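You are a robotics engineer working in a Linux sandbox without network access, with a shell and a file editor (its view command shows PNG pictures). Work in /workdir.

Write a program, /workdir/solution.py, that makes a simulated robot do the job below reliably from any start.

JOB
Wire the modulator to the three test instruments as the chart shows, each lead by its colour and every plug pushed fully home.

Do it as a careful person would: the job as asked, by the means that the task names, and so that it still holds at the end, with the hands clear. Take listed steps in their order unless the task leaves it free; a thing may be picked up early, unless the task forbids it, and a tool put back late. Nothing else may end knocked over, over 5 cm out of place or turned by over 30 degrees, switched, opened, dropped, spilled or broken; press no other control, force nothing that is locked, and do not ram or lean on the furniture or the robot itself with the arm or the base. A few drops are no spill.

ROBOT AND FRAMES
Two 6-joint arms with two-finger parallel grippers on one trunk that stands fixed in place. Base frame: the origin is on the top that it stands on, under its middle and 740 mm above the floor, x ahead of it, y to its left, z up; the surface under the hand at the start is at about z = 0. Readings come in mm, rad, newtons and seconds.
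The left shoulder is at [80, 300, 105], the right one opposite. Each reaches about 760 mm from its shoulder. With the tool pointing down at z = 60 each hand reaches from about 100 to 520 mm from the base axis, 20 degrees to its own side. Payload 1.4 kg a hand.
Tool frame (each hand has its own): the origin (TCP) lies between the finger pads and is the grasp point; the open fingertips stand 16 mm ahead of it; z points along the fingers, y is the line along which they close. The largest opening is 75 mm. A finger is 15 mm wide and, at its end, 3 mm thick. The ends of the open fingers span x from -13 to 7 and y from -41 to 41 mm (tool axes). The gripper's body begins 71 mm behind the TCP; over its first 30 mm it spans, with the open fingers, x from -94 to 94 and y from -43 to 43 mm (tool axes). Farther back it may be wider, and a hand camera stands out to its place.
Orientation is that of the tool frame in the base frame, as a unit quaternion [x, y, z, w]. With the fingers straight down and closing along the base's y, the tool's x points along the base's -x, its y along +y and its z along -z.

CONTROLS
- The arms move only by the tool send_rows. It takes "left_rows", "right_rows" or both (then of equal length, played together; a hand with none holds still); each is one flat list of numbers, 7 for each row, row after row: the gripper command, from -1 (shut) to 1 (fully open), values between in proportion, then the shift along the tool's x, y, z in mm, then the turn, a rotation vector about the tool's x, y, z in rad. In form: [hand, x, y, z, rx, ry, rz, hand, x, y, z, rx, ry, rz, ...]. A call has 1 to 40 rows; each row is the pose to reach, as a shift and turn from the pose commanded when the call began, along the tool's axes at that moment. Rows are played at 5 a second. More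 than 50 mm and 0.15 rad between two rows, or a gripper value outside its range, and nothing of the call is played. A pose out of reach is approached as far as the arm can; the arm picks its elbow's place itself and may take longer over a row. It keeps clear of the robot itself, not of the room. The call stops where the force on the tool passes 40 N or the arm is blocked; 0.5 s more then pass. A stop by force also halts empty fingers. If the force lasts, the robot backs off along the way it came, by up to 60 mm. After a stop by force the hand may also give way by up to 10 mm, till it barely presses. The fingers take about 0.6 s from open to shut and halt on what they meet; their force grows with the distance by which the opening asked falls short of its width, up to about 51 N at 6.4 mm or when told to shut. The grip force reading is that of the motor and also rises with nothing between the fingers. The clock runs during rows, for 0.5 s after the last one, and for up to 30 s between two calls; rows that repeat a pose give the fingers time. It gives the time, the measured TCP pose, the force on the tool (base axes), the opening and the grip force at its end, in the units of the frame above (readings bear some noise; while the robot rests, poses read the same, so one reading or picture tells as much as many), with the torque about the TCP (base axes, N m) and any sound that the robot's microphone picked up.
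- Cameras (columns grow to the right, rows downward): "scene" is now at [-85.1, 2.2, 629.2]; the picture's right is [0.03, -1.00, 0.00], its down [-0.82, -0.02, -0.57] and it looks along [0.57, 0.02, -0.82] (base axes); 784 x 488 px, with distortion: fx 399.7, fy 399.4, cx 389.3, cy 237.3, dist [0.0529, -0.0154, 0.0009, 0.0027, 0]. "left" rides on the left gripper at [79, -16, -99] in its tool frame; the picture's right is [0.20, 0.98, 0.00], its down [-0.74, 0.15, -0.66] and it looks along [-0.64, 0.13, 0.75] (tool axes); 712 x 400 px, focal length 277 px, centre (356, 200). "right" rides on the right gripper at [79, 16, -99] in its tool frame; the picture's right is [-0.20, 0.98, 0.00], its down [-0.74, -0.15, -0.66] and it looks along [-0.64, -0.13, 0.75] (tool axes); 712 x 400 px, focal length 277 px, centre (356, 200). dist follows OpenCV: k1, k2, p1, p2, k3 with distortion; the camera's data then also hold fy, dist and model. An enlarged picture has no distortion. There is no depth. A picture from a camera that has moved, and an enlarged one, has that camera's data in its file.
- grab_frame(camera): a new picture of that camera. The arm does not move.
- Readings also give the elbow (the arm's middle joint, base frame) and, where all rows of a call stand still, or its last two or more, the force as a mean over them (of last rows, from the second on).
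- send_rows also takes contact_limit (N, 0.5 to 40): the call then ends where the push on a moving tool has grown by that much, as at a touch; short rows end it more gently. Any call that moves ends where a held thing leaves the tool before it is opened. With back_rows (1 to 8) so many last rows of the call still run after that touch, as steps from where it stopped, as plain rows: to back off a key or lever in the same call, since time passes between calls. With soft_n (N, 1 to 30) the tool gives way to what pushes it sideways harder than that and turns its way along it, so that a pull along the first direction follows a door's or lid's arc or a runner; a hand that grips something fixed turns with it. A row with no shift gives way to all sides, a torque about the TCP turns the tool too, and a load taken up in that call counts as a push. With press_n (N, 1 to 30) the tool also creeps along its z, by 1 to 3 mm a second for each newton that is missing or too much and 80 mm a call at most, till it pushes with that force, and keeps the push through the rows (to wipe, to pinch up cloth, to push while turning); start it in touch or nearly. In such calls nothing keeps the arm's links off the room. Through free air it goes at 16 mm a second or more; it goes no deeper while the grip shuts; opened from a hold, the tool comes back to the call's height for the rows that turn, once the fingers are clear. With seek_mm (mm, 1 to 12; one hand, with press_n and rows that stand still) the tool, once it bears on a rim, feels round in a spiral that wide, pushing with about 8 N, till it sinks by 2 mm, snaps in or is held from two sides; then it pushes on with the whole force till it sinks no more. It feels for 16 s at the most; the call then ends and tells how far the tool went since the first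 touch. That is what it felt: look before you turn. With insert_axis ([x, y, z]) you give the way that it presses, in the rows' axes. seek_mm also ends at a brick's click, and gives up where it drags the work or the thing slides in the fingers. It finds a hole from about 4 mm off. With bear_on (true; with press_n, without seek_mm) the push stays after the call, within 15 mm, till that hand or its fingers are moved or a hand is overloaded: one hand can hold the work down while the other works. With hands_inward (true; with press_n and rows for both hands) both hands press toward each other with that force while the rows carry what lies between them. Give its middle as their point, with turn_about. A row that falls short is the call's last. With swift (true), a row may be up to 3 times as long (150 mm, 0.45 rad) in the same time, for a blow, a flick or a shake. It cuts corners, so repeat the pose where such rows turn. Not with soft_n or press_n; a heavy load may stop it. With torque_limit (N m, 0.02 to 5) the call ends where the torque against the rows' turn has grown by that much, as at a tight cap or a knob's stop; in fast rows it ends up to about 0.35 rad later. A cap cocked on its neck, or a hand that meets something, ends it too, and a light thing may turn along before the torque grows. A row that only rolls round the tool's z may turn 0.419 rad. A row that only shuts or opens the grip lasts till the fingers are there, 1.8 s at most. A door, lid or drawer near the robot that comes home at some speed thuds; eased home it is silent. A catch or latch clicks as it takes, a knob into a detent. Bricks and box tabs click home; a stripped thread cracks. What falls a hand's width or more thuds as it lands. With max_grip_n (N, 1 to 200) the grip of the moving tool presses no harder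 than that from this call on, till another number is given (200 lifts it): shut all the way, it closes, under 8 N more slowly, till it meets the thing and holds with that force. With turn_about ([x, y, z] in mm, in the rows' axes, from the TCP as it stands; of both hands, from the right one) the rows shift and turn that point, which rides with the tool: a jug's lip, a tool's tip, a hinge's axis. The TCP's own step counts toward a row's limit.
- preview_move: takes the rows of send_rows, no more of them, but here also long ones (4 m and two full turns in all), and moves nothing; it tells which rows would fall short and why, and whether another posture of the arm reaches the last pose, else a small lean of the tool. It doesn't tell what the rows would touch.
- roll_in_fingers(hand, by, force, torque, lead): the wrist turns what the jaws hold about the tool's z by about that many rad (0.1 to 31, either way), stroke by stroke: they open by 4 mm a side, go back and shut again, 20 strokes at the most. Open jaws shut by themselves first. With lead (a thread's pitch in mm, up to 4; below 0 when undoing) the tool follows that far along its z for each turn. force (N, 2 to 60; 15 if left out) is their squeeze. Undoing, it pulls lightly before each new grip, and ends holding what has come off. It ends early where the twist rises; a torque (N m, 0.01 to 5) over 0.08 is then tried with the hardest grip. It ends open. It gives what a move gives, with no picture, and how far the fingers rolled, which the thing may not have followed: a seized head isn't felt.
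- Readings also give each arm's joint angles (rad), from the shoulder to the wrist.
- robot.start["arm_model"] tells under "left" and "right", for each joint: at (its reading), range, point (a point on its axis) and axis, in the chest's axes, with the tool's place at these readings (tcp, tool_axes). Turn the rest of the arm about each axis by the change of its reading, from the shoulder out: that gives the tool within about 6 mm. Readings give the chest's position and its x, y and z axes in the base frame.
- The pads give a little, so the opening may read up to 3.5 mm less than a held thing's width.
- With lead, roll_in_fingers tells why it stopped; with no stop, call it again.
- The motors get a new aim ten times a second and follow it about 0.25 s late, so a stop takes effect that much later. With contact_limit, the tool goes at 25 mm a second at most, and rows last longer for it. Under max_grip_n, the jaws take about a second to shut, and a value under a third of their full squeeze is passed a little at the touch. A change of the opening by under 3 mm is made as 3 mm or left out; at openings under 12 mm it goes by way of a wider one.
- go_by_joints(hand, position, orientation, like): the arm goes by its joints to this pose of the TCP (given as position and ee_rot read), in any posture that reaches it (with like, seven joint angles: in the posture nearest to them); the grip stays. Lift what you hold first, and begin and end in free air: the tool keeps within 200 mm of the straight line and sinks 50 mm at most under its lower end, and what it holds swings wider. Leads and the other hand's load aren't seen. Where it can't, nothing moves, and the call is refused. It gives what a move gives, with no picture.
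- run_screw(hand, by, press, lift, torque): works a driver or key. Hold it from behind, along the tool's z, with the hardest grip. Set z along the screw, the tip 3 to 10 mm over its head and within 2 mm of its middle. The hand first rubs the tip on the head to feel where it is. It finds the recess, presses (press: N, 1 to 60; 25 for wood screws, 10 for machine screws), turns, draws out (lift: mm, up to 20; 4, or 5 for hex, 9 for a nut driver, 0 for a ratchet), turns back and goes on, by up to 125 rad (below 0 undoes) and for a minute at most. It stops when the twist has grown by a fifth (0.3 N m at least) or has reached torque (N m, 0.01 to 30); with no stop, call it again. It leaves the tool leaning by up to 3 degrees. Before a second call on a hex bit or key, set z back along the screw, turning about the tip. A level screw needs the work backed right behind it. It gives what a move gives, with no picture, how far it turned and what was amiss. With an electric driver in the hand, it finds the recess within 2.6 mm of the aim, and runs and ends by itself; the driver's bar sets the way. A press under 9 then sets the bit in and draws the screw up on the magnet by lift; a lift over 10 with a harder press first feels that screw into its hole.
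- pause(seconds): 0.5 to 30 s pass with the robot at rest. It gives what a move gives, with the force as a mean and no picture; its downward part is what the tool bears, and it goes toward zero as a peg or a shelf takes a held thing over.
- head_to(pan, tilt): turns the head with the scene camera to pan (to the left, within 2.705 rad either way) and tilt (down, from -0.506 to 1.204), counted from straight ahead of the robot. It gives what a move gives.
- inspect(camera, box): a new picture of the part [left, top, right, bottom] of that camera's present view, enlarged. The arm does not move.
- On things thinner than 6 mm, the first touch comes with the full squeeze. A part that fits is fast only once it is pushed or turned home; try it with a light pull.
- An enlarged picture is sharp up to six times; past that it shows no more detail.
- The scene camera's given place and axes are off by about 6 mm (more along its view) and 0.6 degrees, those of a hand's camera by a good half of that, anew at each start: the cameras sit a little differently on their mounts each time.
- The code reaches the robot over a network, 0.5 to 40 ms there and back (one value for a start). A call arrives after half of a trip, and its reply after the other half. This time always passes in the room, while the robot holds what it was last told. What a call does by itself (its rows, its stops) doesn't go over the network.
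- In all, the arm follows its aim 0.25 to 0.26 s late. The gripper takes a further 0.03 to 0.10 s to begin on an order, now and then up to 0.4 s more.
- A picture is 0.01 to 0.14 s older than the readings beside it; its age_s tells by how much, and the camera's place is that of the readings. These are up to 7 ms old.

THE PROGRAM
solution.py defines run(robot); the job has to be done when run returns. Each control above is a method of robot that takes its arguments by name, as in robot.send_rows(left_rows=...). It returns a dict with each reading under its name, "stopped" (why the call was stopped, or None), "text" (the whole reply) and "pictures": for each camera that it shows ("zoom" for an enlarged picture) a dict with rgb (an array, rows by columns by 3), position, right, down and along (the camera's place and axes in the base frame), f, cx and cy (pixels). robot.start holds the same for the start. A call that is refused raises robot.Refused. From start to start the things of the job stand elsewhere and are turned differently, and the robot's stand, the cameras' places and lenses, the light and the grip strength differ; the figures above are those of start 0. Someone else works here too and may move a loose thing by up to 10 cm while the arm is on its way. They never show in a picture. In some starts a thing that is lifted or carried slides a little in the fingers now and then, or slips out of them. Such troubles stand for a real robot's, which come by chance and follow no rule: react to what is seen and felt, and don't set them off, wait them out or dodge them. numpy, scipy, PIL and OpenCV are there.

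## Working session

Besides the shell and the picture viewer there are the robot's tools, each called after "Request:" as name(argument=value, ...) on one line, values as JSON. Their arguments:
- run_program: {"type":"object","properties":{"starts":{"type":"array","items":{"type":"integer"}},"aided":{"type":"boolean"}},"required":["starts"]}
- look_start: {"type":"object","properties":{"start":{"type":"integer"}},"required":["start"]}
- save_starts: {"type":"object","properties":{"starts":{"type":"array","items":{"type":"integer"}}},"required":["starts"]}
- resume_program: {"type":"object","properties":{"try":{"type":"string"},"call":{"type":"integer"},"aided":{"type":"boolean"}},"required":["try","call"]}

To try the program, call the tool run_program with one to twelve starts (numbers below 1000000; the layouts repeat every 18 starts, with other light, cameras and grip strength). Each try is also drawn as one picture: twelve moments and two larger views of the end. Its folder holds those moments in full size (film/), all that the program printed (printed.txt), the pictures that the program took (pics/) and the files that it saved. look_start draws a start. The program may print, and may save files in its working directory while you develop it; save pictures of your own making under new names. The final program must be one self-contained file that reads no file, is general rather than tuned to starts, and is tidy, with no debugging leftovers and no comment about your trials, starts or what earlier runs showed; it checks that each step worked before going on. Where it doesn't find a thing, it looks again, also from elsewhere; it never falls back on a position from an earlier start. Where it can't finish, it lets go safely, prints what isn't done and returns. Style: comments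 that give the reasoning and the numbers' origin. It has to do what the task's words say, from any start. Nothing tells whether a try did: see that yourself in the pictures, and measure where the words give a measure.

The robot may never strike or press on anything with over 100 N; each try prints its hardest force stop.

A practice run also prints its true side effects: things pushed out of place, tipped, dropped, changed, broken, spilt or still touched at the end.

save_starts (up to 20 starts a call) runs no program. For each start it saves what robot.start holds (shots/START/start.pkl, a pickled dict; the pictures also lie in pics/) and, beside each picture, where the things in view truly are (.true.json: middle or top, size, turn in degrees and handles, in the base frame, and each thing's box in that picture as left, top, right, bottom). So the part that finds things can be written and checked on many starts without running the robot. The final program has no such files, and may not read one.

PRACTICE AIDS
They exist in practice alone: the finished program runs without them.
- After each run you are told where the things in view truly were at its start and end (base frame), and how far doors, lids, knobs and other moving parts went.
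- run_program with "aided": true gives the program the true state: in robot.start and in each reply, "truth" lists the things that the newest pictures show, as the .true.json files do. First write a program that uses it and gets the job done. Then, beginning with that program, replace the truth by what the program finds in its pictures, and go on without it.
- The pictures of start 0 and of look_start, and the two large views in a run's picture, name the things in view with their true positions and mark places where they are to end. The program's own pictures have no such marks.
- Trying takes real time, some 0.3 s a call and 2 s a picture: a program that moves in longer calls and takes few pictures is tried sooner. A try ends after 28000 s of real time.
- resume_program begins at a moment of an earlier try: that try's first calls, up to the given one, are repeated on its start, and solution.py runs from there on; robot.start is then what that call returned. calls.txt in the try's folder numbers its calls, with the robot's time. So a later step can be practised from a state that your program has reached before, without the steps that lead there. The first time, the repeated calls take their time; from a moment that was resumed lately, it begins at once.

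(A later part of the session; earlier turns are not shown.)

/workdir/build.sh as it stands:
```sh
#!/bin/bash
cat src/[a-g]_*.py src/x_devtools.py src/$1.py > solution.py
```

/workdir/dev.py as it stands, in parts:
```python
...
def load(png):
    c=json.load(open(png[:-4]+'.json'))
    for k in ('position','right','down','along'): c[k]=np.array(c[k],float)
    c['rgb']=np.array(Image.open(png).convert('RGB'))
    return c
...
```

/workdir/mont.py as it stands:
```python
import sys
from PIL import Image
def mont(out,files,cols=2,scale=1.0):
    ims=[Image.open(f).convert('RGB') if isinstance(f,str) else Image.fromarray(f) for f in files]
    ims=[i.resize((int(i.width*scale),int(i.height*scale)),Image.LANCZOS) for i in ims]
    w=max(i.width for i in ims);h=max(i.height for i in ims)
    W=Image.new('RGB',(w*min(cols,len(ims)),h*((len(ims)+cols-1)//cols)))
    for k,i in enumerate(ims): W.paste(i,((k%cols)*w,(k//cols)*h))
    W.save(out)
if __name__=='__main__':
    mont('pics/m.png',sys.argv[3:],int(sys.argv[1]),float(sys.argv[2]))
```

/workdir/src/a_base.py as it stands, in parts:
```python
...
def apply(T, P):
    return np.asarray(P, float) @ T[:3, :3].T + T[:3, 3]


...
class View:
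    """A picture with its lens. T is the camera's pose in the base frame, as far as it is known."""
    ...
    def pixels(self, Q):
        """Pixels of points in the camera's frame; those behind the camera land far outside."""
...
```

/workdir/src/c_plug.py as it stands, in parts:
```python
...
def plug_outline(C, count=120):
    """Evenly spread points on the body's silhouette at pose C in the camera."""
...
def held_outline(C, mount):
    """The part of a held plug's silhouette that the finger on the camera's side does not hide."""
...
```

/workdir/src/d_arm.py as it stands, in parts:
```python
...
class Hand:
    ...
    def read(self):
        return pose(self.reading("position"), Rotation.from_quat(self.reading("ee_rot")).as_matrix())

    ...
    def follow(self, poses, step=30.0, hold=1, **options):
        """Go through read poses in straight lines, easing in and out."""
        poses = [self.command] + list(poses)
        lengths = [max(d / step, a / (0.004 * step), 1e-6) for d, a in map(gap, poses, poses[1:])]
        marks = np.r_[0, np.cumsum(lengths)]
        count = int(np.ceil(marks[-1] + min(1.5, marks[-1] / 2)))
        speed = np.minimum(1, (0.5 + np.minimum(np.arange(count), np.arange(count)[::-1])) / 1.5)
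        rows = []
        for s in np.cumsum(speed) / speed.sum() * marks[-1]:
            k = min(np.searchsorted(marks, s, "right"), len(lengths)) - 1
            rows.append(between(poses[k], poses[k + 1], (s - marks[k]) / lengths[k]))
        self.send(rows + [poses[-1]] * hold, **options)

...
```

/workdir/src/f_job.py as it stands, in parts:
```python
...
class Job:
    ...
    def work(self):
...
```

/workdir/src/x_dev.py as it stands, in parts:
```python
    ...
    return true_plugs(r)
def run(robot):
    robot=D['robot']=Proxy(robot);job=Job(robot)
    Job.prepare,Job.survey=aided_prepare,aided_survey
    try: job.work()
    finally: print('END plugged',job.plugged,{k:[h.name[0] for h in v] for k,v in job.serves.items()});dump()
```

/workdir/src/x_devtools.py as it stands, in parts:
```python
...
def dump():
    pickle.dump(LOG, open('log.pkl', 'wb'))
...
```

```bash
cd /workdir; grep -v "^     " runs/017_start*/printed.txt | cut -c6-150
```

```text
017_start0/printed.txt:END plugged {} {}
017_start0/printed.txt:Traceback (most recent call last):
017_start0/printed.txt:  File "solution.py", line 474, in send
017_start0/printed.txt:    reply = self.robot.send_rows(**self.rows(part), **options)
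017_start0/printed.txt:  File "solution.py", line 836, in call
017_start0/printed.txt:    r = getattr(s.r, name)(**kw)
017_start0/printed.txt:    return self._answer()
017_start0/printed.txt:    raise Refused(got["refused"])
017_start0/printed.txt:Refused: row 5 steps farther than a row can; nothing moved
017_start0/printed.txt:
017_start0/printed.txt:During handling of the above exception, another exception occurred:
017_start0/printed.txt:
017_start0/printed.txt:Traceback (most recent call last):
017_start0/printed.txt:  File "<frozen runpy>", line 203, in _run_module_as_main
017_start0/printed.txt:  File "<frozen runpy>", line 88, in _run_code
017_start0/printed.txt:    got = runpy.run_path("solution.py")["run"](Robot())
017_start0/printed.txt:  File "solution.py", line 888, in run
017_start0/printed.txt:    try: job.work()
017_start0/printed.txt:  File "solution.py", line 796, in work
017_start0/printed.txt:    self.prepare()
017_start0/printed.txt:    ~~~~~~~~~~~~^^
017_start0/printed.txt:  File "solution.py", line 878, in aided_prepare
017_start0/printed.txt:    for h in s.hands: s.park(h)
017_start0/printed.txt:  File "solution.py", line 583, in park
017_start0/printed.txt:    hand.travel(flat_pose(290, hand.side * 500, 200, hand.side * 0.7) @ pose(R=leaning(0.5)), step=45)
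017_start0/printed.txt:    ~~~~~~~~~~~^^^^^^^^^^^^^^^^^^^^^^^^^^^^^^^^^^^^^^^^^^^^^^^^^^^^^^^^^^^^^^^^^^^^^^^^^^^^^^^^^^^^^^^
017_start0/printed.txt:  File "solution.py", line 512, in travel
017_start0/printed.txt:    self.follow(self.route(self.command, self.as_read(goal), height), step)
017_start0/printed.txt:    ~~~~~~~~~~~^^^^^^^^^^^^^^^^^^^^^^^^^^^^^^^^^^^^^^^^^^^^^^^^^^^^^^^^^^^^
017_start0/printed.txt:  File "solution.py", line 496, in follow
017_start0/printed.txt:    self.send(rows + [poses[-1]] * hold, **options)
017_start0/printed.txt:    ~~~~~~~~~^^^^^^^^^^^^^^^^^^^^^^^^^^^^^^^^^^^^^^
017_start0/printed.txt:  File "solution.py", line 476, in send
017_start0/printed.txt:    raise Setback(f"move refused: {refusal}")
017_start0/printed.txt:<run_path>.Setback: move refused: row 5 steps farther than a row can; nothing moved
017_start1/printed.txt:END plugged {} {}
017_start1/printed.txt:Traceback (most recent call last):
017_start1/printed.txt:  File "solution.py", line 474, in send
017_start1/printed.txt:    reply = self.robot.send_rows(**self.rows(part), **options)
017_start1/printed.txt:  File "solution.py", line 836, in call
017_start1/printed.txt:    r = getattr(s.r, name)(**kw)
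017_start1/printed.txt:    return self._answer()
017_start1/printed.txt:    raise Refused(got["refused"])
017_start1/printed.txt:Refused: row 5 steps farther than a row can; nothing moved
017_start1/printed.txt:
017_start1/printed.txt:During handling of the above exception, another exception occurred:
017_start1/printed.txt:
017_start1/printed.txt:Traceback (most recent call last):
017_start1/printed.txt:  File "<frozen runpy>", line 203, in _run_module_as_main
017_start1/printed.txt:  File "<frozen runpy>", line 88, in _run_code
017_start1/printed.txt:    got = runpy.run_path("solution.py")["run"](Robot())
017_start1/printed.txt:  File "solution.py", line 888, in run
017_start1/printed.txt:    try: job.work()
017_start1/printed.txt:  File "solution.py", line 796, in work
017_start1/printed.txt:    self.prepare()
017_start1/printed.txt:    ~~~~~~~~~~~~^^
017_start1/printed.txt:  File "solution.py", line 878, in aided_prepare
017_start1/printed.txt:    for h in s.hands: s.park(h)
017_start1/printed.txt:  File "solution.py", line 583, in park
017_start1/printed.txt:    hand.travel(flat_pose(290, hand.side * 500, 200, hand.side * 0.7) @ pose(R=leaning(0.5)), step=45)
017_start1/printed.txt:    ~~~~~~~~~~~^^^^^^^^^^^^^^^^^^^^^^^^^^^^^^^^^^^^^^^^^^^^^^^^^^^^^^^^^^^^^^^^^^^^^^^^^^^^^^^^^^^^^^^
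017_start1/printed.txt:  File "solution.py", line 512, in travel
017_start1/printed.txt:    self.follow(self.route(self.command, self.as_read(goal), height), step)
017_start1/printed.txt:    ~~~~~~~~~~~^^^^^^^^^^^^^^^^^^^^^^^^^^^^^^^^^^^^^^^^^^^^^^^^^^^^^^^^^^^^
017_start1/printed.txt:  File "solution.py", line 496, in follow
017_start1/printed.txt:    self.send(rows + [poses[-1]] * hold, **options)
017_start1/printed.txt:    ~~~~~~~~~^^^^^^^^^^^^^^^^^^^^^^^^^^^^^^^^^^^^^^
017_start1/printed.txt:  File "solution.py", line 476, in send
017_start1/printed.txt:    raise Setback(f"move refused: {refusal}")
017_start1/printed.txt:<run_path>.Setback: move refused: row 5 steps farther than a row can; nothing moved
017_start2/printed.txt:END plugged {} {}
017_start2/printed.txt:Traceback (most recent call last):
017_start2/printed.txt:  File "solution.py", line 474, in send
017_start2/printed.txt:    reply = self.robot.send_rows(**self.rows(part), **options)
017_start2/printed.txt:  File "solution.py", line 836, in call
017_start2/printed.txt:    r = getattr(s.r, name)(**kw)
017_start2/printed.txt:    return self._answer()
017_start2/printed.txt:    raise Refused(got["refused"])
017_start2/printed.txt:Refused: row 5 steps farther than a row can; nothing moved
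017_start2/printed.txt:
017_start2/printed.txt:During handling of the above exception, another exception occurred:
017_start2/printed.txt:
017_start2/printed.txt:Traceback (most recent call last):
017_start2/printed.txt:  File "<frozen runpy>", line 203, in _run_module_as_main
017_start2/printed.txt:  File "<frozen runpy>", line 88, in _run_code
017_start2/printed.txt:    got = runpy.run_path("solution.py")["run"](Robot())
017_start2/printed.txt:  File "solution.py", line 888, in run
017_start2/printed.txt:    try: job.work()
017_start2/printed.txt:  File "solution.py", line 796, in work
017_start2/printed.txt:    self.prepare()
017_start2/printed.txt:    ~~~~~~~~~~~~^^
017_start2/printed.txt:  File "solution.py", line 878, in aided_prepare
017_start2/printed.txt:    for h in s.hands: s.park(h)
017_start2/printed.txt:  File "solution.py", line 583, in park
017_start2/printed.txt:    hand.travel(flat_pose(290, hand.side * 500, 200, hand.side * 0.7) @ pose(R=leaning(0.5)), step=45)
017_start2/printed.txt:    ~~~~~~~~~~~^^^^^^^^^^^^^^^^^^^^^^^^^^^^^^^^^^^^^^^^^^^^^^^^^^^^^^^^^^^^^^^^^^^^^^^^^^^^^^^^^^^^^^^
017_start2/printed.txt:  File "solution.py", line 512, in travel
017_start2/printed.txt:    self.follow(self.route(self.command, self.as_read(goal), height), step)
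017_start2/printed.txt:    ~~~~~~~~~~~^^^^^^^^^^^^^^^^^^^^^^^^^^^^^^^^^^^^^^^^^^^^^^^^^^^^^^^^^^^^
017_start2/printed.txt:  File "solution.py", line 496, in follow
017_start2/printed.txt:    self.send(rows + [poses[-1]] * hold, **options)
017_start2/printed.txt:    ~~~~~~~~~^^^^^^^^^^^^^^^^^^^^^^^^^^^^^^^^^^^^^^
017_start2/printed.txt:  File "solution.py", line 476, in send
017_start2/printed.txt:    raise Setback(f"move refused: {refusal}")
017_start2/printed.txt:<run_path>.Setback: move refused: row 5 steps farther than a row can; nothing moved
```

```bash
cd /workdir; sed -i 's|a / (0.004 \* step), 1e-6)|a / min(0.004 * step, 0.14), 1e-6)|' src/d_arm.py; grep -n "0.14" src/d_arm.py; python3 - <<'E'
s=open('src/x_dev.py').read()
s=s.replace("    try: job.work()\n","    try: job.work()\n    except Exception:\n        import traceback;open('crash.txt','w').write(traceback.format_exc());print('CRASH')\n")
s=s.replace("def run(robot):\n","def run(robot):\n    import sys;out=sys.stdout;sys.stdout=open('out.txt','w',1)\n").replace(";dump()",";dump();sys.stdout=out;print(len(job.plugged))")
open('src/x_dev.py','w').write(s)
E
./build.sh x_dev
```

```text
135:        lengths = [max(d / step, a / min(0.004 * step, 0.14), 1e-6) for d, a in map(gap, poses, poses[1:])]
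```

Request:
run_program(starts=[0,1,2], aided=true)

```text
start 0: the program ran to its end; ended at 540 s after 410 calls; force stops 1, the hardest at 40 N; side effects: none; picture: runs/018_start0/film.png
truly, at the start (base frame, mm): yellow lead middle [322.0, -64.0, 3.0]; yellow plug middle [400.0, 158.0, 7.0], turned -34.0 degrees; yellow plug middle [280.0, -293.0, 7.0], turned -172.0 degrees; white lead middle [178.0, 93.0, 3.0]; white plug middle [249.0, 317.0, 7.0], turned -33.0 degrees; white plug middle [145.0, -140.0, 7.0], turned -173.0 degrees; red lead middle [326.0, 89.0, 3.0]; red plug middle [360.0, 318.0, 7.0], turned -22.0 degrees; red plug middle [361.0, -131.0, 7.0], turned -143.0 degrees; black lead middle [290.0, -24.0, 4.0]; black plug middle [280.0, 208.0, 7.0], turned -14.0 degrees; black plug middle [332.0, -255.0, 7.0], turned -159.0 degrees; reject tray middle [395.0, 465.0, 14.0], turned -90.0 degrees; capacitor holder middle [280.0, 500.0, 6.0], turned -90.0 degrees; red thumb nut middle [328.0, 592.0, 110.0], turned -90.0 degrees; spacer sleeve middle [328.0, 592.0, 85.0], turned -90.0 degrees
truly, at the end (base frame, mm): yellow lead middle [341.0, 149.0, 21.0]; yellow plug middle [438.0, 282.0, 40.0], turned -90.0 degrees; yellow plug middle [438.0, 103.0, 40.0], turned -90.0 degrees; white lead middle [317.0, 159.0, 20.0]; white plug middle [438.0, 226.0, 40.0], turned -90.0 degrees; white plug middle [438.0, 145.0, 40.0], turned -90.0 degrees; red lead middle [342.0, 21.0, 22.0]; red plug middle [436.0, 61.0, 40.0], turned -91.0 degrees; red plug middle [436.0, -103.0, 40.0], turned -90.0 degrees; black lead middle [321.0, -23.0, 13.0]; black plug middle [288.0, 204.0, 7.0], turned 4.0 degrees; black plug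 middle [436.0, -184.0, 40.0], turned -90.0 degrees; red thumb nut middle [328.0, 592.0, 110.0], turned -90.0 degrees; spacer sleeve middle [328.0, 592.0, 85.0], turned -90.0 degrees; new capacitor middle [280.0, 500.0, 29.0], turned -90.0 degrees; capacitor holder middle [280.0, 500.0, 6.0], turned -90.0 degrees
7

start 1: the program ran to its end; ended at 437 s after 379 calls; force stops 1, the hardest at 42 N; side effects: none; picture: runs/018_start1/film.png
truly, at the start (base frame, mm): yellow lead middle [305.0, 103.0, 3.0]; yellow plug middle [332.0, 337.0, 7.0], turned -22.0 degrees; yellow plug middle [317.0, -131.0, 7.0], turned -162.0 degrees; white lead middle [175.0, 120.0, 3.0]; white plug middle [197.0, 354.0, 7.0], turned -21.0 degrees; white plug middle [191.0, -114.0, 7.0], turned -161.0 degrees; red lead middle [345.0, 10.0, 3.0]; red plug middle [361.0, 243.0, 7.0], turned -19.0 degrees; red plug middle [366.0, -221.0, 7.0], turned -159.0 degrees; black lead middle [230.0, 41.0, 3.0]; black plug middle [232.0, 273.0, 7.0], turned -16.0 degrees; black plug middle [265.0, -189.0, 7.0], turned -156.0 degrees; reject tray middle [395.0, 465.0, 14.0], turned -90.0 degrees; capacitor holder middle [280.0, 500.0, 6.0], turned -90.0 degrees; red thumb nut middle [328.0, 592.0, 110.0], turned -90.0 degrees; spacer sleeve middle [328.0, 592.0, 85.0], turned -90.0 degrees
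truly, at the end (base frame, mm): yellow lead middle [317.0, 192.0, 18.0]; yellow plug middle [437.0, 282.0, 40.0], turned -90.0 degrees; yellow plug middle [438.0, 103.0, 40.0], turned -90.0 degrees; white lead middle [233.0, 197.0, 11.0]; white plug middle [195.0, 354.0, 7.0], turned -47.0 degrees; white plug middle [435.0, 145.0, 40.0], turned -90.0 degrees; red lead middle [317.0, -16.0, 17.0]; red plug middle [436.0, 61.0, 40.0], turned -90.0 degrees; red plug middle [436.0, -103.0, 40.0], turned -90.0 degrees; black lead middle [320.0, -81.0, 19.0]; black plug middle [436.0, 19.0, 40.0], turned -90.0 degrees; black plug middle [436.0, -184.0, 40.0], turned -90.0 degrees; red thumb nut middle [328.0, 592.0, 110.0], turned -90.0 degrees; new capacitor middle [280.0, 500.0, 29.0], turned -90.0 degrees; slotted guard middle [328.0, 650.0, 95.0], turned -90.0 degrees; capacitor holder middle [280.0, 500.0, 6.0], turned -90.0 degrees
6

start 2: the program ran to its end; ended at 1254 s after 1156 calls; force stops 0; side effects: none; picture: runs/018_start2/film.png
truly, at the start (base frame, mm): yellow lead middle [255.0, -18.0, 4.0]; yellow plug middle [275.0, 216.0, 7.0], turned -17.0 degrees; yellow plug middle [276.0, -251.0, 7.0], turned -160.0 degrees; white lead middle [141.0, -33.0, 3.0]; white plug middle [173.0, 200.0, 7.0], turned -23.0 degrees; white plug middle [148.0, -268.0, 7.0], turned -163.0 degrees; red lead middle [309.0, -96.0, 3.0]; red plug middle [305.0, 137.0, 7.0], turned -14.0 degrees; red plug middle [350.0, -325.0, 7.0], turned -155.0 degrees; black lead middle [253.0, 13.0, 3.0]; black plug middle [220.0, 239.0, 7.0], turned -15.0 degrees; black plug middle [334.0, -206.0, 7.0], turned -148.0 degrees; reject tray middle [345.0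, 415.0, 14.0], turned -90.0 degrees; red thumb nut middle [278.0, 542.0, 110.0], turned -90.0 degrees; spacer sleeve middle [278.0, 542.0, 85.0], turned -90.0 degrees; slotted guard middle [278.0, 600.0, 95.0], turned -90.0 degrees
truly, at the end (base frame, mm): yellow lead middle [305.0, 97.0, 14.0]; yellow plug middle [343.0, 237.0, 7.0], turned -60.0 degrees; yellow plug middle [388.0, 53.0, 40.0], turned -90.0 degrees; white lead middle [227.0, -48.0, 12.0]; white plug middle [388.0, 95.0, 40.0], turned -90.0 degrees; white plug middle [147.0, -263.0, 7.0], turned -179.0 degrees; red lead middle [277.0, -93.0, 32.0]; red plug middle [386.0, 11.0, 40.0], turned -151.0 degrees; red plug middle [386.0, -153.0, 40.0], turned -91.0 degrees; black lead middle [280.0, -106.0, 20.0]; black plug middle [386.0, -31.0, 40.0], turned -91.0 degrees; black plug middle [385.0, -234.0, 40.0], turned -90.0 degrees; spacer sleeve middle [278.0, 542.0, 85.0], turned -90.0 degrees; slotted guard middle [278.0, 600.0, 95.0], turned -90.0 degrees; regulator board middle [278.0, 600.0, 79.0], turned -90.0 degrees; new capacitor middle [230.0, 450.0, 29.0], turned -90.0 degrees
6
```

```bash
cd /workdir; for d in runs/018_start*; do echo $d; grep -v "^     " $d/out.txt | cut -c1-120; cat $d/crash.txt 2>/dev/null | tail -4; done
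```

```text
runs/018_start0
mount [  81.2  -12.2 -100.2] 0.68
mount [ 80.8  17.1 -98.4] 0.68
== pick yellow left [406.4 167.5   7. ] [ 0.  0. 56.] # 24 t 31.4
   find [ 4.4  1.8 -1.7] [-1.4 -1.9  0.5] 0.75 # 26
   find [-0.2 -0.1  0.4] [1.1 0.6 0. ] 0.74 # 28
   picked [-0.2  0.  -0.9] [0. 0. 0.] 12.8 [-2.3 -2.2  2.4]
   held [-0.3 -0.   0.4] [ 0.3 -0.5 -0.1] 0.7 # 33
yellow plug is home in socket 0
== pick yellow left [ 300.8 -142.5    7. ] [  0.   0. -86.] # 64 t 72.1
   find [ 0.2 -1.8  3.7] [-0.4 -0.  -0.7] 0.92 # 66
   find [ 0.5 -1.7 -0.2] [-0.1 -0.2 -0.1] 0.94 # 68
   picked [-0.6  0.  -0.6] [0. 0. 0.] 13.1 [ 1.3 -1.3  4.4]
   held [4.7 0.  4.1] [-0.4  1.5  0.1] 0.45 # 73
   held [ 6.3  0.1 -0.3] [-0.6 10.7 -0.2] 0.53 # 75
   held [-3.2  0.1  6.3] [ -0.4 -15.    0.3] 0.7 # 104
yellow plug is home in socket 3
== pick red left [ 369.6 -146.     7. ] [  0.   0. -52.] # 134 t 144.6
   find [ 3.2 -2.2  1.2] [ 0.  -1.9 -0.3] 0.81 # 136
   find [-3.6 -3.7  1.3] [-0.5  1.4 -0.4] 0.83 # 138
   picked [-0.6  0.  -2.7] [0. 0. 0.] 12.8 [ 3.2 -3.7  1.1]
   held [ 1.4 -0.   0.4] [-0.7 -0.9 -0.1] 0.65 # 143
red plug is home in socket 7
== pick red left [361.2 310.    7. ] [ 0.  0. 68.] # 168 t 189.4
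   find [ 1.2  1.2 -1. ] [ 0.9 -0.4 -0.2] 0.88 # 170
   find [-1.   0.2 -0.2] [-0.3  1.6 -0.1] 0.82 # 172
   picked [-0.7  0.  -0.6] [0. 0. 0.] 12.8 [-2.3 -2.5  4.3]
   held [1.6 0.1 0.4] [-0.4 -1.1  0.3] 0.63 # 177
red plug is home in socket 4
== pick black right [ 336.6 -264.2    7. ] [  0.   0. -71.] # 202 t 232.0
   find [ 4.2 -0.6 -2.3] [ 0.6 -0.3  0.5] 0.88 # 204
   find [ 1.  -3.2 -0.6] [-1.3 -1.4 -0.4] 0.7 # 206
   picked [ 0.2  0.  -1. ] [0. 0. 0.] 13.0 [0.9 2.  5.1]
   held [-2.7 -0.1  0.8] [-0.4 -1.  -0.1] 0.5 # 211
   held [-2.5 -0.1  0.8] [-0.4 -1.2  0. ] 0.6 # 213
black plug is home in socket 8
== pick black right [286.5 214.9   7. ] [ 0.  0. 96.] # 242 t 275.1
   find [0. 0. 0.] [0. 0. 0.] 0.0 # 244
black plug: the plug is not where it was seen
== pick black right [286.5 214.9   7. ] [ 0.  0. 96.] # 249 t 287.9
   find [0. 0. 0.] [0. 0. 0.] 0.0 # 251
black plug: the plug is not where it was seen
== pick white left [255.3 326.6   7. ] [ 0.  0. 57.] # 256 t 300.7
   find [0.4 0.1 2. ] [-0.  -0.6 -0.2] 0.91 # 258
   find [-0.5  0.8 -0.3] [0.2 0.1 0. ] 0.84 # 260
   picked [-0.2  0.  -0.9] [0. 0. 0.] 12.8 [-1.5  1.9  1.8]
   held [3.3 0.  0.2] [ 0.1 -1.6  0.1] 0.56 # 265
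white plug is home in socket 1
== pick white left [ 149.6 -129.     7. ] [   0.    0. -107.] # 295 t 347.9
   find [ 3.2 -2.6  3.4] [-0.3 -0.1 -0.5] 0.92 # 297
   find [ 0.6 -1.7  0.1] [-0.1 -0.  -0. ] 0.93 # 299
   picked [-0.1  0.   0.2] [0. 0. 0.] 12.8 [-0.8  2.6  2.1]
   held [ 4.   0.  -1.1] [ 0.2 -2.1  0.1] 0.68 # 304
white plug is home in socket 2
== pick black right [287. 218.   7.] [ 0.  0. 94.] # 336 t 399.0
   find [0. 0. 0.] [0. 0. 0.] 0.0 # 338
black plug: the plug is not where it was seen
== pick black right [287. 218.   7.] [ 0.  0. 94.] # 343 t 411.8
   find [0. 0. 0.] [0. 0. 0.] 0.0 # 345
black plug: the plug is not where it was seen
== pick black right [287. 218.   7.] [ 0.  0. 94.] # 350 t 424.6
   find [0. 0. 0.] [0. 0. 0.] 0.0 # 352
black plug: the plug is not where it was seen
== pick black right [287. 218.   7.] [ 0.  0. 94.] # 357 t 437.4
   find [0. 0. 0.] [0. 0. 0.] 0.0 # 359
black plug: the plug is not where it was seen
== pick black right [287. 218.   7.] [ 0.  0. 94.] # 364 t 450.1
   find [0. 0. 0.] [0. 0. 0.] 0.0 # 366
black plug: the plug is not where it was seen
== pick black right [287. 218.   7.] [ 0.  0. 94.] # 371 t 462.9
   find [0. 0. 0.] [0. 0. 0.] 0.0 # 373
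black plug: the plug is not where it was seen
== pick black right [287. 218.   7.] [ 0.  0. 94.] # 378 t 475.8
   find [0. 0. 0.] [0. 0. 0.] 0.0 # 380
black plug: the plug is not where it was seen
== pick black right [287. 218.   7.] [ 0.  0. 94.] # 385 t 488.6
   find [0. 0. 0.] [0. 0. 0.] 0.0 # 387
black plug: the plug is not where it was seen
== pick black right [287. 218.   7.] [ 0.  0. 94.] # 392 t 501.4
   find [0. 0. 0.] [0. 0. 0.] 0.0 # 394
black plug: the plug is not where it was seen
== pick black right [287. 218.   7.] [ 0.  0. 94.] # 399 t 514.3
   find [0. 0. 0.] [0. 0. 0.] 0.0 # 401
black plug: the plug is not where it was seen
== pick black right [287. 218.   7.] [ 0.  0. 94.] # 406 t 527.2
   find [0. 0. 0.] [0. 0. 0.] 0.0 # 408
black plug: the plug is not where it was seen
END plugged {0: 'yellow', 3: 'yellow', 7: 'red', 4: 'red', 8: 'black', 1: 'white', 2: 'white'} {0: ['l'], 3: ['l', 'r'],
runs/018_start1
mount [ 69.4 -11.5 -88. ] 0.48
mount [ 74.6  18.2 -93.6] 0.62
== pick red left [ 371.  -234.1    7. ] [  0.   0. -69.] # 24 t 31.9
   find [ 8.7 -5.9 -0.4] [ 0.1 -3.9  0.1] 0.82 # 26
   find [-4.6 -3.5  1.8] [ 0.1  2.  -0. ] 0.82 # 28
   picked [ 0.4  0.  -1.7] [0. 0. 0.] 12.6 [ 2.8 -4.8  2.1]
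   held [-1.9  0.   1. ] [ 0.2 -0.8 -0.2] 0.67 # 33
red plug is home in socket 7
== pick red left [367.9 254.7   7. ] [ 0.  0. 65.] # 62 t 76.4
   find [ 4.9 -1.1 -3.1] [-0.1 -1.7 -1. ] 0.86 # 64
   find [-0.8  0.8  1. ] [0.  1.1 0.3] 0.79 # 66
   picked [-0.   0.  -0.8] [0. 0. 0.] 12.8 [ 0.3 -1.1  2. ]
   held [-1.4  0.1  0.3] [-0.6  0.2  0.2] 0.64 # 71
red plug is home in socket 4
== pick yellow left [336.3 347.7   7. ] [ 0.  0. 68.] # 98 t 116.8
   find [ 5.1 -1.4 -0.8] [-1.  -2.7  0.1] 0.76 # 100
   find [-1.5  0.8  0.4] [ 0.9  2.3 -0.1] 0.77 # 102
   picked [-0.1  0.  -0.7] [0. 0. 0.] 12.6 [-2.7 -0.3  4.5]
   held [-1.8  0.1  0.2] [ 0.  -0.4  0.2] 0.64 # 107
yellow plug is home in socket 0
== pick yellow left [ 318.2 -135.3    7. ] [  0.   0. -79.] # 133 t 154.4
   find [-1.2 -4.1  2.8] [-0.3  1.3  0.1] 0.74 # 135
   find [ 0.1 -2.3  0.3] [-0.2 -1.4 -0.2] 0.74 # 137
   picked [-1.6  0.  -1.6] [0. 0. 0.] 12.8 [-1.5  3.2  1.1]
   held [0.1 0.1 0.8] [-0.1 -0.4  0.1] 0.63 # 142
yellow plug is home in socket 3
== pick black right [235.9 286.5   7. ] [ 0.  0. 74.] # 170 t 201.2
   find [ 8.8 -1.6  4.5] [-1.1 -7.3 -1. ] 0.63 # 172
   find [-0.9  2.6 -1.1] [0.5 4.7 0.1] 0.7 # 174
   picked [ 0.7  0.  -1.4] [0. 0. 0.] 12.6 [-0.7 -2.1  3.6]
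   held [-1.9 -0.   1.1] [ 0.4 -1.5 -0. ] 0.65 # 179
black plug is home in socket 5
== pick black right [ 288.7 -230.     7. ] [  0.   0. -40.] # 204 t 244.4
   find [ 2.8 -0.2 -4.7] [ 0.3 -0.5  0.4] 0.79 # 206
   find [-2.  -0.1  1.2] [-0.2 -0.4 -0.3] 0.74 # 208
   picked [-0.3  0.  -0.9] [0. 0. 0.] 12.6 [-1.4  4.2  5. ]
   held [-1.7 -0.  -0. ] [-0.1  0.  -0. ] 0.59 # 213
black plug is home in socket 8
== pick white left [ 194.9 -124.8    7. ] [  0.   0. -70.] # 241 t 282.3
   find [-2.  -5.2  4. ] [-0.6 -0.4 -0.6] 0.94 # 243
   find [-1.  -1.7  0.3] [ 0.3 -0.1 -0.1] 0.92 # 245
   picked [ 0.5  0.  -0.3] [0. 0. 0.] 12.6 [-0.5  3.5  2.3]
   held [ 1.6  0.  -0.4] [ 0.2 -2.   0.2] 0.57 # 250
white plug: stopped in row 3 (left hand): the force on the tool passed its limit at 42 N (the readings are from after th
== pick white left [203.4 361.8   7. ] [ 0.  0. 43.] # 278 t 327.9
   find [3.8 0.9 1. ] [ 0.5  0.1 -0.5] 0.95 # 280
white plug: out of reach
== pick white left [203.4 361.8   7. ] [ 0.  0. 43.] # 286 t 336.6
   find [3.4 0.4 1. ] [ 0.6  0.3 -0.6] 0.93 # 288
white plug: out of reach
== pick white left [203.4 361.8   7. ] [ 0.  0. 43.] # 294 t 345.2
   find [3.8 0.7 1. ] [ 0.5  0.1 -0.7] 0.95 # 296
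white plug: out of reach
== pick white left [203.4 361.8   7. ] [ 0.  0. 43.] # 302 t 353.5
   find [3.6 0.6 0.9] [ 0.6  0.2 -0.6] 0.95 # 304
white plug: out of reach
== pick white left [203.4 361.8   7. ] [ 0.  0. 43.] # 310 t 361.9
   find [3.4 0.1 0.9] [ 0.6  0.3 -0.7] 0.95 # 312
white plug: out of reach
== pick white left [203.4 361.8   7. ] [ 0.  0. 43.] # 318 t 370.3
   find [3.5 0.9 1. ] [ 0.6  0.3 -0.5] 0.94 # 320
white plug: out of reach
== pick white left [203.4 361.8   7. ] [ 0.  0. 43.] # 326 t 379.1
   find [3.3 0.4 0.9] [ 0.6  0.3 -0.8] 0.95 # 328
white plug: out of reach
== pick white left [203.4 361.8   7. ] [ 0.  0. 43.] # 334 t 387.5
   find [3.3 0.1 1. ] [ 0.7  0.3 -0.7] 0.93 # 336
white plug: out of reach
== pick white left [203.4 361.8   7. ] [ 0.  0. 43.] # 342 t 396.0
   find [3.8 1.4 1.2] [ 0.7  0.3 -0.4] 0.96 # 344
white plug: out of reach
== pick white left [203.4 361.8   7. ] [ 0.  0. 43.] # 350 t 404.4
   find [3.7 1.  1. ] [ 0.6  0.3 -0.4] 0.95 # 352
white plug: out of reach
== pick white left [203.4 361.8   7. ] [ 0.  0. 43.] # 358 t 412.9
   find [4.  1.  1.1] [ 0.6  0.2 -0.5] 0.94 # 360
white plug: out of reach
== pick white left [203.4 361.8   7. ] [ 0.  0. 43.] # 366 t 421.0
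   find [3.6 1.  0.9] [ 0.7  0.3 -0.5] 0.95 # 368
white plug: out of reach
== pick white left [203.4 361.8   7. ] [ 0.  0. 43.] # 374 t 429.0
   find [3.7 0.4 0.8] [ 0.5  0.2 -0.7] 0.96 # 376
white plug: out of reach
END plugged {7: 'red', 4: 'red', 0: 'yellow', 3: 'yellow', 5: 'black', 8: 'black'} {0: ['l'], 3: ['l', 'r'], 1: ['l'], 2
runs/018_start2
mount [ 76.9 -12.8 -94. ] 0.64
mount [  76.2   17.6 -100.7] 0.7
== pick red right [ 355.9 -337.7    7. ] [  0.   0. -65.] # 24 t 31.6
   find [ 7.  -3.3 -5.2] [-0.4 -0.9  0. ] 0.72 # 26
   find [-4.2  0.2  1.8] [ 0.  -0.1 -0.2] 0.88 # 28
   picked [ 0.5  0.  -0.4] [0. 0. 0.] 12.5 [-2.4 -0.7  3.9]
   held [-1.4 -0.  -0.5] [-0.2 -0.1 -0. ] 0.65 # 33
red plug is home in socket 7
== pick red right [290.7 148.    7. ] [ 0.  0. 87.] # 57 t 66.8
   find [4.1 8.2 5. ] [-0.8 -1.1 21.6] 0.83 # 59
   find [-0.5  0.6 -0.4] [-0.   0.1  0.2] 0.79 # 61
   picked [-0.8  0.  -1. ] [0. 0. 0.] 12.5 [1.  1.4 3.2]
   held [-0.4  0.  -0. ] [-0.3 -0.1  0. ] 0.61 # 66
red plug is home in socket 4
== pick black right [ 337.5 -212.2    8. ] [  0.   0. -47.] # 95 t 113.5
   find [ 2.3 -0.8 -4.7] [-0.3  2.2  0.6] 0.83 # 97
   find [-0.9 -1.1  1.1] [-0.2 -1.4  0.9] 0.62 # 99
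   picked [-2.1  0.  -0.7] [0. 0. 0.] 12.9 [1.6 2.8 6.3]
   held [-2.1 -0.1 -0.8] [-0.1  0.6 -0.1] 0.74 # 104
black plug is home in socket 8
== pick black right [230.5 177.9   7. ] [ 0.  0. 84.] # 132 t 151.9
   find [8.8 4.9 5.3] [ 0.6 -1.9  0.4] 0.73 # 134
   find [-2.2  2.5  1.3] [-0.5 -0.3 -0.1] 0.79 # 136
   picked [ 1.9  0.  -0.9] [0. 0. 0.] 12.5 [-0.9 -2.   2.4]
   held [-2.5 -0.   0. ] [-0.2 -1.   0.1] 0.69 # 141
black plug is home in socket 5
== pick yellow left [ 278.9 -260.8    7. ] [  0.   0. -70.] # 170 t 199.5
   find [ 0.5 -5.   0.3] [-0.6 -0.2  0.5] 0.89 # 172
   find [ 0.3 -3.4 -0.5] [-0.1 -0.1 -0.2] 0.79 # 174
   picked [ 0.2  0.  -0.8] [0. 0. 0.] 12.5 [-1.8  4.4  0.6]
   held [ 0.4 -0.   0.3] [-0.1  0.3 -0.2] 0.63 # 179
yellow plug is home in socket 3
== pick yellow left [261.8 191.    7. ] [  0.   0. -60.] # 209 t 243.2
   find [ 3.3 -1.6 -2.8] [-1.6 -0.5 -0.7] 0.78 # 211
   find [1.  0.1 0.4] [ 0.8  0.7 -0.2] 0.82 # 213
   picked [-0.   0.  -1.3] [0. 0. 0.] 12.5 [-1.6  1.7  8.9]
   held [-0.3  0.1 -4.6] [ 0.3 12.2 -0.2] 0.7 # 218
   held [-0.   0.1 -1.9] [-0.   4.3 -0.2] 0.63 # 240
   held [ 0.7  0.1 -0. ] [ 0.   0.  -0.1] 0.53 # 262
   held [-0.5  0.  -0.1] [-0.3  0.2 -0.1] 0.74 # 285
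yellow plug: the plug does not go in
== pick yellow left [351.4 240.8   7. ] [ 0.  0. 43.] # 307 t 349.8
   find [ 6.7 -0.1 -0.5] [-1.3 -2.1 -0.4] 0.75 # 309
   find [-1.8  0.6  0.6] [1.9 2.  0.4] 0.78 # 311
   picked [-0.6  0.  -0.9] [0. 0. 0.] 12.5 [-0.5 -1.3  2.4]
   held [-0.6  0.1  0.1] [-0.4  0.3  0.2] 0.66 # 316
   held [ 0.1 -0.  -0. ] [ 0.2  0.  -0.1] 0.67 # 336
   held [ 0. -0.  0.] [ 0.1 -0.2 -0.2] 0.67 # 353
   held [ 0.1 -0.   0.1] [ 0.2 -0.2 -0.1] 0.72 # 379
yellow plug: the plug does not go in
== pick yellow left [347.5 238.4   7. ] [ 0.  0. 34.] # 406 t 453.1
   find [ 5.4 -0.   0.5] [-1.9 -0.1 -0.9] 0.72 # 408
   find [-0.6  0.7  0.4] [1.8 0.2 0.3] 0.81 # 410
   picked [ 0.2  0.  -0.4] [0. 0. 0.] 12.9 [-4.3 -2.4  6.7]
   held [ 2.3 -0.  -0.1] [-0.   0.9  0. ] 0.65 # 415
   held [-0.6  0.1 -0.4] [-0.1  1.5  0.3] 0.7 # 441
   held [0.2 0.1 0.2] [ 0.1 -0.6  0.2] 0.7 # 465
   held [-0.2  0.   0. ] [ 0.1 -0.   0.1] 0.7 # 489
yellow plug: the plug does not go in
== pick white left [ 151.4 -279.     7. ] [  0.   0. -73.] # 518 t 567.4
   find [ -7.4 -10.4  11.6] [-0.8 -0.8 -0.3] 0.92 # 520
   find [-0.7 -4.3  0.5] [-0.2  0.1 -0.4] 0.91 # 522
white plug: out of reach
== pick yellow left [355.6 241.3   7. ] [ 0.  0. 33.] # 528 t 585.8
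   find [7.4 2.4 2. ] [-0.7 -1.1 -0.3] 0.72 # 530
   find [ 0.3 -1.3 -0.8] [ 0.5 -0.5  0. ] 0.69 # 532
   picked [-0.2  0.  -0.7] [0. 0. 0.] 12.5 [-3.6  1.3  6.1]
   held [-2.1  0.   0.1] [-0.3 -0.6 -0.1] 0.67 # 537
   held [ 0.2 -0.   0.1] [-0.  -0.4 -0.2] 0.74 # 562
   held [0.  0.  0.1] [ 0.2 -0.2  0. ] 0.66 # 587
   held [ 0.1 -0.  -0. ] [ 0.2 -0.  -0.1] 0.69 # 611
yellow plug: the plug does not go in
== pick white right [177.5 210.6   7. ] [ 0.  0. 67.] # 634 t 689.1
   find [3.1 3.  7.1] [ 0.4 -2.1  0.2] 0.96 # 636
   find [-1.9  3.3  0.4] [-0.3  0.5 -0. ] 0.92 # 638
   picked [-0.1  0.  -0.2] [0. 0. 0.] 12.5 [-1.2 -4.6  2.5]
   held [ 1.9  0.  -1.2] [-0.1  1.1  0.1] 0.51 # 643
white plug is home in socket 2
== pick white left [ 147.6 -275.5    7. ] [  0.   0. -87.] # 673 t 738.9
   find [  1.8 -13.2   8.4] [ -4.1  -1.7 -10.7] 0.37 # 675
white plug: the plug is not where it was seen
== pick white left [ 147.6 -275.5    7. ] [  0.   0. -87.] # 680 t 753.2
   find [ -0.2 -13.2   9.3] [ -2.8  -0.7 -10.6] 0.41 # 682
white plug: the plug is not where it was seen
== pick yellow left [351.1 240.1   7. ] [ 0.  0. 38.] # 687 t 767.3
   find [6.6 0.5 2.7] [-0.5 -1.  -0.2] 0.72 # 689
   find [ 0.  -0.1 -0.8] [ 0.2 -0.   0.1] 0.74 # 691
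   picked [ 0.3  0.  -0.8] [0. 0. 0.] 12.5 [ 0.1 -0.3  2.8]
   held [-0.4 -0.1  0.2] [-0.3  0.  -0.2] 0.69 # 696
   held [-0.2  0.   0. ] [-0.  0. -0.] 0.72 # 720
   held [0.1 0.  0.1] [ 0.2 -0.2  0.1] 0.71 # 746
   held [ 1.8  0.1 -0.3] [ 0.2 -0.8  0.2] 0.7 # 769
yellow plug: the plug does not go in
== pick white left [ 147.4 -275.5    7. ] [  0.   0. -88.] # 799 t 877.9
   find [6.9 1.2 2.4] [-1.5 -1.  -0.5] 0.3 # 801
white plug: the plug is not where it was seen
== pick yellow left [351.6 242.3   7. ] [ 0.  0. 33.] # 806 t 892.4
   find [6.  0.7 2.4] [-0.6 -0.7 -0.4] 0.72 # 808
   find [ 2.1 -0.2 -1.1] [ 0.1 -0.9 -0. ] 0.77 # 810
   picked [-0.2  0.  -1.2] [0. 0. 0.] 12.5 [ 0.4 -2.6  3.6]
   held [-2.3  0.1  0.6] [ 0.  -0.4  0.1] 0.67 # 815
   held [ 0.2 -0.   0. ] [ 0.1 -0.3 -0.2] 0.74 # 843
   held [0.  0.  0.1] [ 0.2 -0.2 -0. ] 0.7 # 867
   held [ 0.1 -0.   0. ] [ 0.  -0.1 -0.1] 0.7 # 893
yellow plug: the plug does not go in
== pick white left [ 147.4 -274.5    7. ] [  0.   0. -88.] # 922 t 1005.0
   find [  5.9 -14.3   7.2] [ -6.1  -7.6 -13.4] 0.38 # 924
white plug: the plug is not where it was seen
== pick yellow left [351.5 242.4   7. ] [ 0.  0. 34.] # 929 t 1019.3
   find [6.3 1.1 1.9] [-1.2 -1.2 -0.5] 0.74 # 931
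   find [-0.2  0.  -0.5] [0.9 0.4 0.2] 0.76 # 933
   picked [ 0.4  0.  -0.5] [0. 0. 0.] 12.5 [-1.3 -3.6  7.4]
   held [-0.1 -0.  -0. ] [-0.2  0.5 -0.1] 0.69 # 938
   held [ 1.5  0.1 -0.2] [ 0.  -0.6  0.2] 0.63 # 958
   held [ 0.4  0.1 -0. ] [ 0.2 -0.2  0.1] 0.63 # 980
   held [0.  0.1 0. ] [ 0.1 -0.1  0.2] 0.73 # 1006
yellow plug: the plug does not go in
== pick white left [ 147.2 -274.5    7. ] [  0.   0. -89.] # 1035 t 1124.2
   find [ -4.5 -11.9  11.9] [-4.9 -0.5 -8.1] 0.48 # 1037
white plug: the plug is not where it was seen
== pick yellow left [355.  241.8   7. ] [ 0.  0. 30.] # 1042 t 1138.3
   find [5.7 2.6 2. ] [-0.5 -0.4  0.2] 0.72 # 1044
   find [-0.3 -0.4 -0.3] [ 0.5 -0.  -0.1] 0.78 # 1046
   picked [ 0.5  0.  -0. ] [0. 0. 0.] 12.5 [-1.2 -0.3  3.9]
   held [ 1.3  0.1 -0.5] [-0.4 -0.8  0.2] 0.57 # 1051
   held [0.3 0.1 0.2] [ 0.1 -0.7  0.2] 0.65 # 1077
   held [-0.2  0.   0. ] [-0.   0.   0.1] 0.69 # 1103
   held [ 0.  -0.   0.1] [ 0.2 -0.3 -0. ] 0.69 # 1128
yellow plug: the plug does not go in
END plugged {7: 'red', 4: 'red', 8: 'black', 5: 'black', 3: 'yellow', 2: 'white'} {0: ['l'], 3: ['l', 'r'], 1: ['l'], 2:
```

```bash
cd /workdir; for d in runs/018_start*; do stat -c '%y %n' $d/pics/00[01]* $d/log.pkl | cut -c12-19,36- | sed -n '1p;$p'; done; echo; awk '/# 311|# 316/{f=1} /# 353/{exit} f' runs/018_start2/out.txt | cut -c1-150; echo; awk '/# 250/{f=1} /# 278/{exit} f' runs/018_start1/out.txt | cut -c1-200; grep -E "^#(283|284|282) " runs/018_start1/replies.txt | sed 's/left_position.*grasp_force//' | cut -c1-600
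```

```text
00:00:00 runs/018_start0/pics/000_left.json
14:54:58 runs/018_start0/log.pkl
00:00:00 runs/018_start1/pics/000_left.json
14:51:08 runs/018_start1/log.pkl
00:00:00 runs/018_start2/pics/000_left.json
15:29:08 runs/018_start2/log.pkl

   find [-1.8  0.6  0.6] [1.9 2.  0.4] 0.78 # 311
   picked [-0.6  0.  -0.9] [0. 0. 0.] 12.5 [-0.5 -1.3  2.4]
   held [-0.6  0.1  0.1] [-0.4  0.3  0.2] 0.66 # 316
     sight [-17.5   1.6  -1.1] [-0.3  0.7  0.4] F [-2.6  0.1 -1.4]
     sight [-9.4 -0.2 -0.8] [-0.1 -0.1  0. ] F [-2.1  0.1 -0.3]
     sight [-6.8  0.3  0.3] [ 0.  -0.1  0.1] F [-2.2  0.  -0.7]
     sight [-4.7  0.2  1.1] [ 0.  -0.2  0.2] F [-2.5 -0.5 -0.2]
     sight [-3.   1.2 -1.3] [ 0.3  0.2 -0. ] F [-4.  -0.2 -0.8]
     sight [-1.9  1.2 -2.6] [0.5 0.8 0. ] F [-5.1  1.1 -1.1]
     sight [-1.2  1.5 -2.2] [ 0.6  1.  -0.3] F [-0.8  0.6  1.9]
     push [-1.2  1.5 -2.2] [ 0.6  1.  -0.3] F [-0.8  0.6  1.9]
     push [ 1.5  2.2 -0. ] [0.3 0.  0.1] F [-3.4  1.3  0.1]
     push [5.5 3.7 0.1] [ 0.5 -0.7  0.6] F [-9.8  2.3  0.2]
     pushed False [7.3 3.6 1.7] [ 0.4 -0.2  0.7] F [-14.1   1.4  -2.7]
   held [ 0.1 -0.  -0. ] [ 0.2  0.  -0.1] 0.67 # 336
     sight [-17.8   1.7  -0.2] [0.  0.3 0.2] F [-3.  -0.2 -1.4]
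     sight [-11.5   0.2  -0.1] [ 0.  -0.2  0.1] F [-2.1 -1.1 -0.9]
     sight [-5.3 -0.6  0.4] [ 0.  -0.2  0.1] F [-0.4 -0.6  1.4]
     sight [-2.8 -0.5 -1.7] [ 0.1  0.2 -0.1] F [-1.9 -0.4 -0.6]
     sight [-2.  -0.1 -2.5] [ 0.2  0.5 -0.2] F [-0.5 -1.4  0.4]
     sight [-1.4 -0.3 -2.3] [ 0.2  0.8 -0.3] F [-5.1  0.4 -0.5]
     push [-1.4 -0.3 -2.3] [ 0.2  0.8 -0.3] F [-5.1  0.4 -0.5]
     push [ 0.4  1.1 -0.8] [ 0.1 -0.   0.2] F [-6.8  0.  -0.8]
     pushed False [4.6 2.6 1.3] [ 0.3 -1.1  0.8] F [-3.8  0.2 -0.1]

   held [ 1.6  0.  -0.4] [ 0.2 -2.   0.2] 0.57 # 250
     sight [-17.8   0.6  -1.7] [-0.1  0.5  0.3] F [-3.1  0.5 -0.1] the right forearm leant on something, up to 16 N
     sight [-9.2  1.6 -0. ] [ 0.1 -0.4  0. ] F [-2.4  1.  -0.2] the right forearm leant on something, up to 15 N
     sight [-5.1 -0.2  1.4] [-0.  -0.5  0.1] F [-3.5  1.7 -0.3] the right forearm leant on something, up to 15 N
     sight [-4.7 -0.3  0.3] [-0.1 -0.2 -0.1] F [-3.3  0.9 -0.4] the right forearm leant on something, up to 15 N
     sight [-1.5 -0.8 -0.4] [ 0.1  0.2 -0. ] F [-2.9  2.  -1. ] the right forearm leant on something, up to 15 N
     sight [1.2 0.6 0. ] [0.2 0.4 0.2] F [-2.9  1.  -1.8] the right forearm leant on something, up to 15 N
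     sight [ 2.3  0.9 -1.2] [ 0.2  0.6 -0.1] F [-4.1  0.4  0.1] the right forearm leant on something, up to 14 N
     sight [ 2.3  0.8 -1.3] [-0.1  0.9 -0.2] F [-4.3  1.9  3. ] the right forearm leant on something, up to 14 N
     push [ 2.3  0.8 -1.3] [-0.1  0.9 -0.2] F [-4.3  1.9  3. ] the right forearm leant on something, up to 14 N
     push [ 3.5  0.9 -0.1] [ 0.   0.2 -0. ] F [-5.5  0.1  6. ] the right forearm leant on something, up to 15 N
     push [4.1 1.1 0.6] [ 0.1 -0.2  0. ] F [-11.2   0.2   4.5] the right forearm leant on something, up to 14 N
     push [5.2 0.9 1.5] [ 0.  -0.3 -0. ] F [-17.4   2.    3.5] the right forearm leant on something, up to 15 N
     push [6.1 1.5 1.3] [ 0.1 -0.2  0.1] F [-25.    1.2   6.8] the right forearm leant on something, up to 15 N
     pushed False [15.   0.8  3.5] [-0.6 -1.7  0.4] F [-19.6   1.9  -3.4] the right forearm leant on something, up to 15 N
white plug: stopped in row 3 (left hand): the force on the tool passed its limit at 42 N (the readings are from after the stop); the commanded pose is now the measured one
     open [ 9.4 -1.8  7.3] [-0.5 -4.3  1. ] F [ 2.3  0.3 -2.7] the right forearm leant on something, up to 14 N stopped in row 3 (left hand): the force on the tool passed its limit at 42 N (the readin
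#282 send_rows {'left_rows': (3, [-0.31, 0.0, 0.0, 0.0, 0.0, 0.0, 0.0])} :: t: 334.0 | : 0.0 | left_joint angles: [0.093, -1.094, 0.0, 2.7, 1.04, 2.066, 0.822] | the right forearm leant on something, up to 6 N | stops so far: 1, the hardest at 42 N
#283 send_rows {'left_rows': (10, [-0.31, -237.37, 16.52, 5.06, 0.01, 0.18, 0.04])} :: t: 336.6 | : 0.1 | left_joint angles: [-0.719, -0.157, 0.0, 1.707, 1.091, 1.578, 0.089] | the right forearm leant on something, up to 8 N | stops so far: 1, the hardest at 42 N
#284 grab_frame {'camera': 'scene'} :: taken
```

```bash
cd /workdir; cat > t_lib.py <<'E'
exec(''.join(open(f).read() for f in sorted(__import__('glob').glob('src/[a-g]_*.py')))+open('src/x_devtools.py').read())
from mont import mont
def V(l):
    rgb=cv2.imdecode(l['png'],1) if 'png' in l else l['rgb']
    return View(dict(rgb=rgb,f=l['f'][0],fy=l['f'][1],cx=l['centre'][0],cy=l['centre'][1],position=l['T'][:3,3],right=l['T'][:3,0],down=l['T'][:3,1],along=l['T'][:3,2],dist=l['dist']))
def log(run): return pickle.load(open(f'runs/{run}/log.pkl','rb'))
def draw(v,C,outline=None,gamma=.75):
    im=(255*(v.rgb/255)**gamma).astype(np.uint8);P=(outline or plug_outline(C))[0]
    for u in v.pixels(apply(C,P))-.5: cv2.circle(im,tuple((u.clip(-999,2000)*16).astype(int)),12,(0,255,255),-1,cv2.LINE_AA,4)
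    return im
def pic(l):
    v=V(l)
    if l['tag']=='find': return draw(v,l['C'])[::-1,::-1]
    if l['tag']=='held': return draw(v,l['C'],held_outline(l['C'],l['mount']))[::-1,::-1]
    return v.rgb.astype(np.uint8)
E
cat > see.py <<'E'
import sys
exec(open('t_lib.py').read())
ims=[]
for a in sys.argv[3:]:
    run,ns=a.split(':');L=log(run)
    for n in ns.split(','):
        ims.append(pic(min([l for l in L if l['tag']=='scene'] if n[0]=='s' else L,key=lambda l:abs(l['n']-int(n.lstrip('s'))))))
mont('pics/m.png',ims,int(sys.argv[1]),float(sys.argv[2]))
E
python3 see.py 3 0.65 018_start0:244,73,75,104 018_start2:218,675,s206,s306 018_start0:s240
```

```text
(no output)
```

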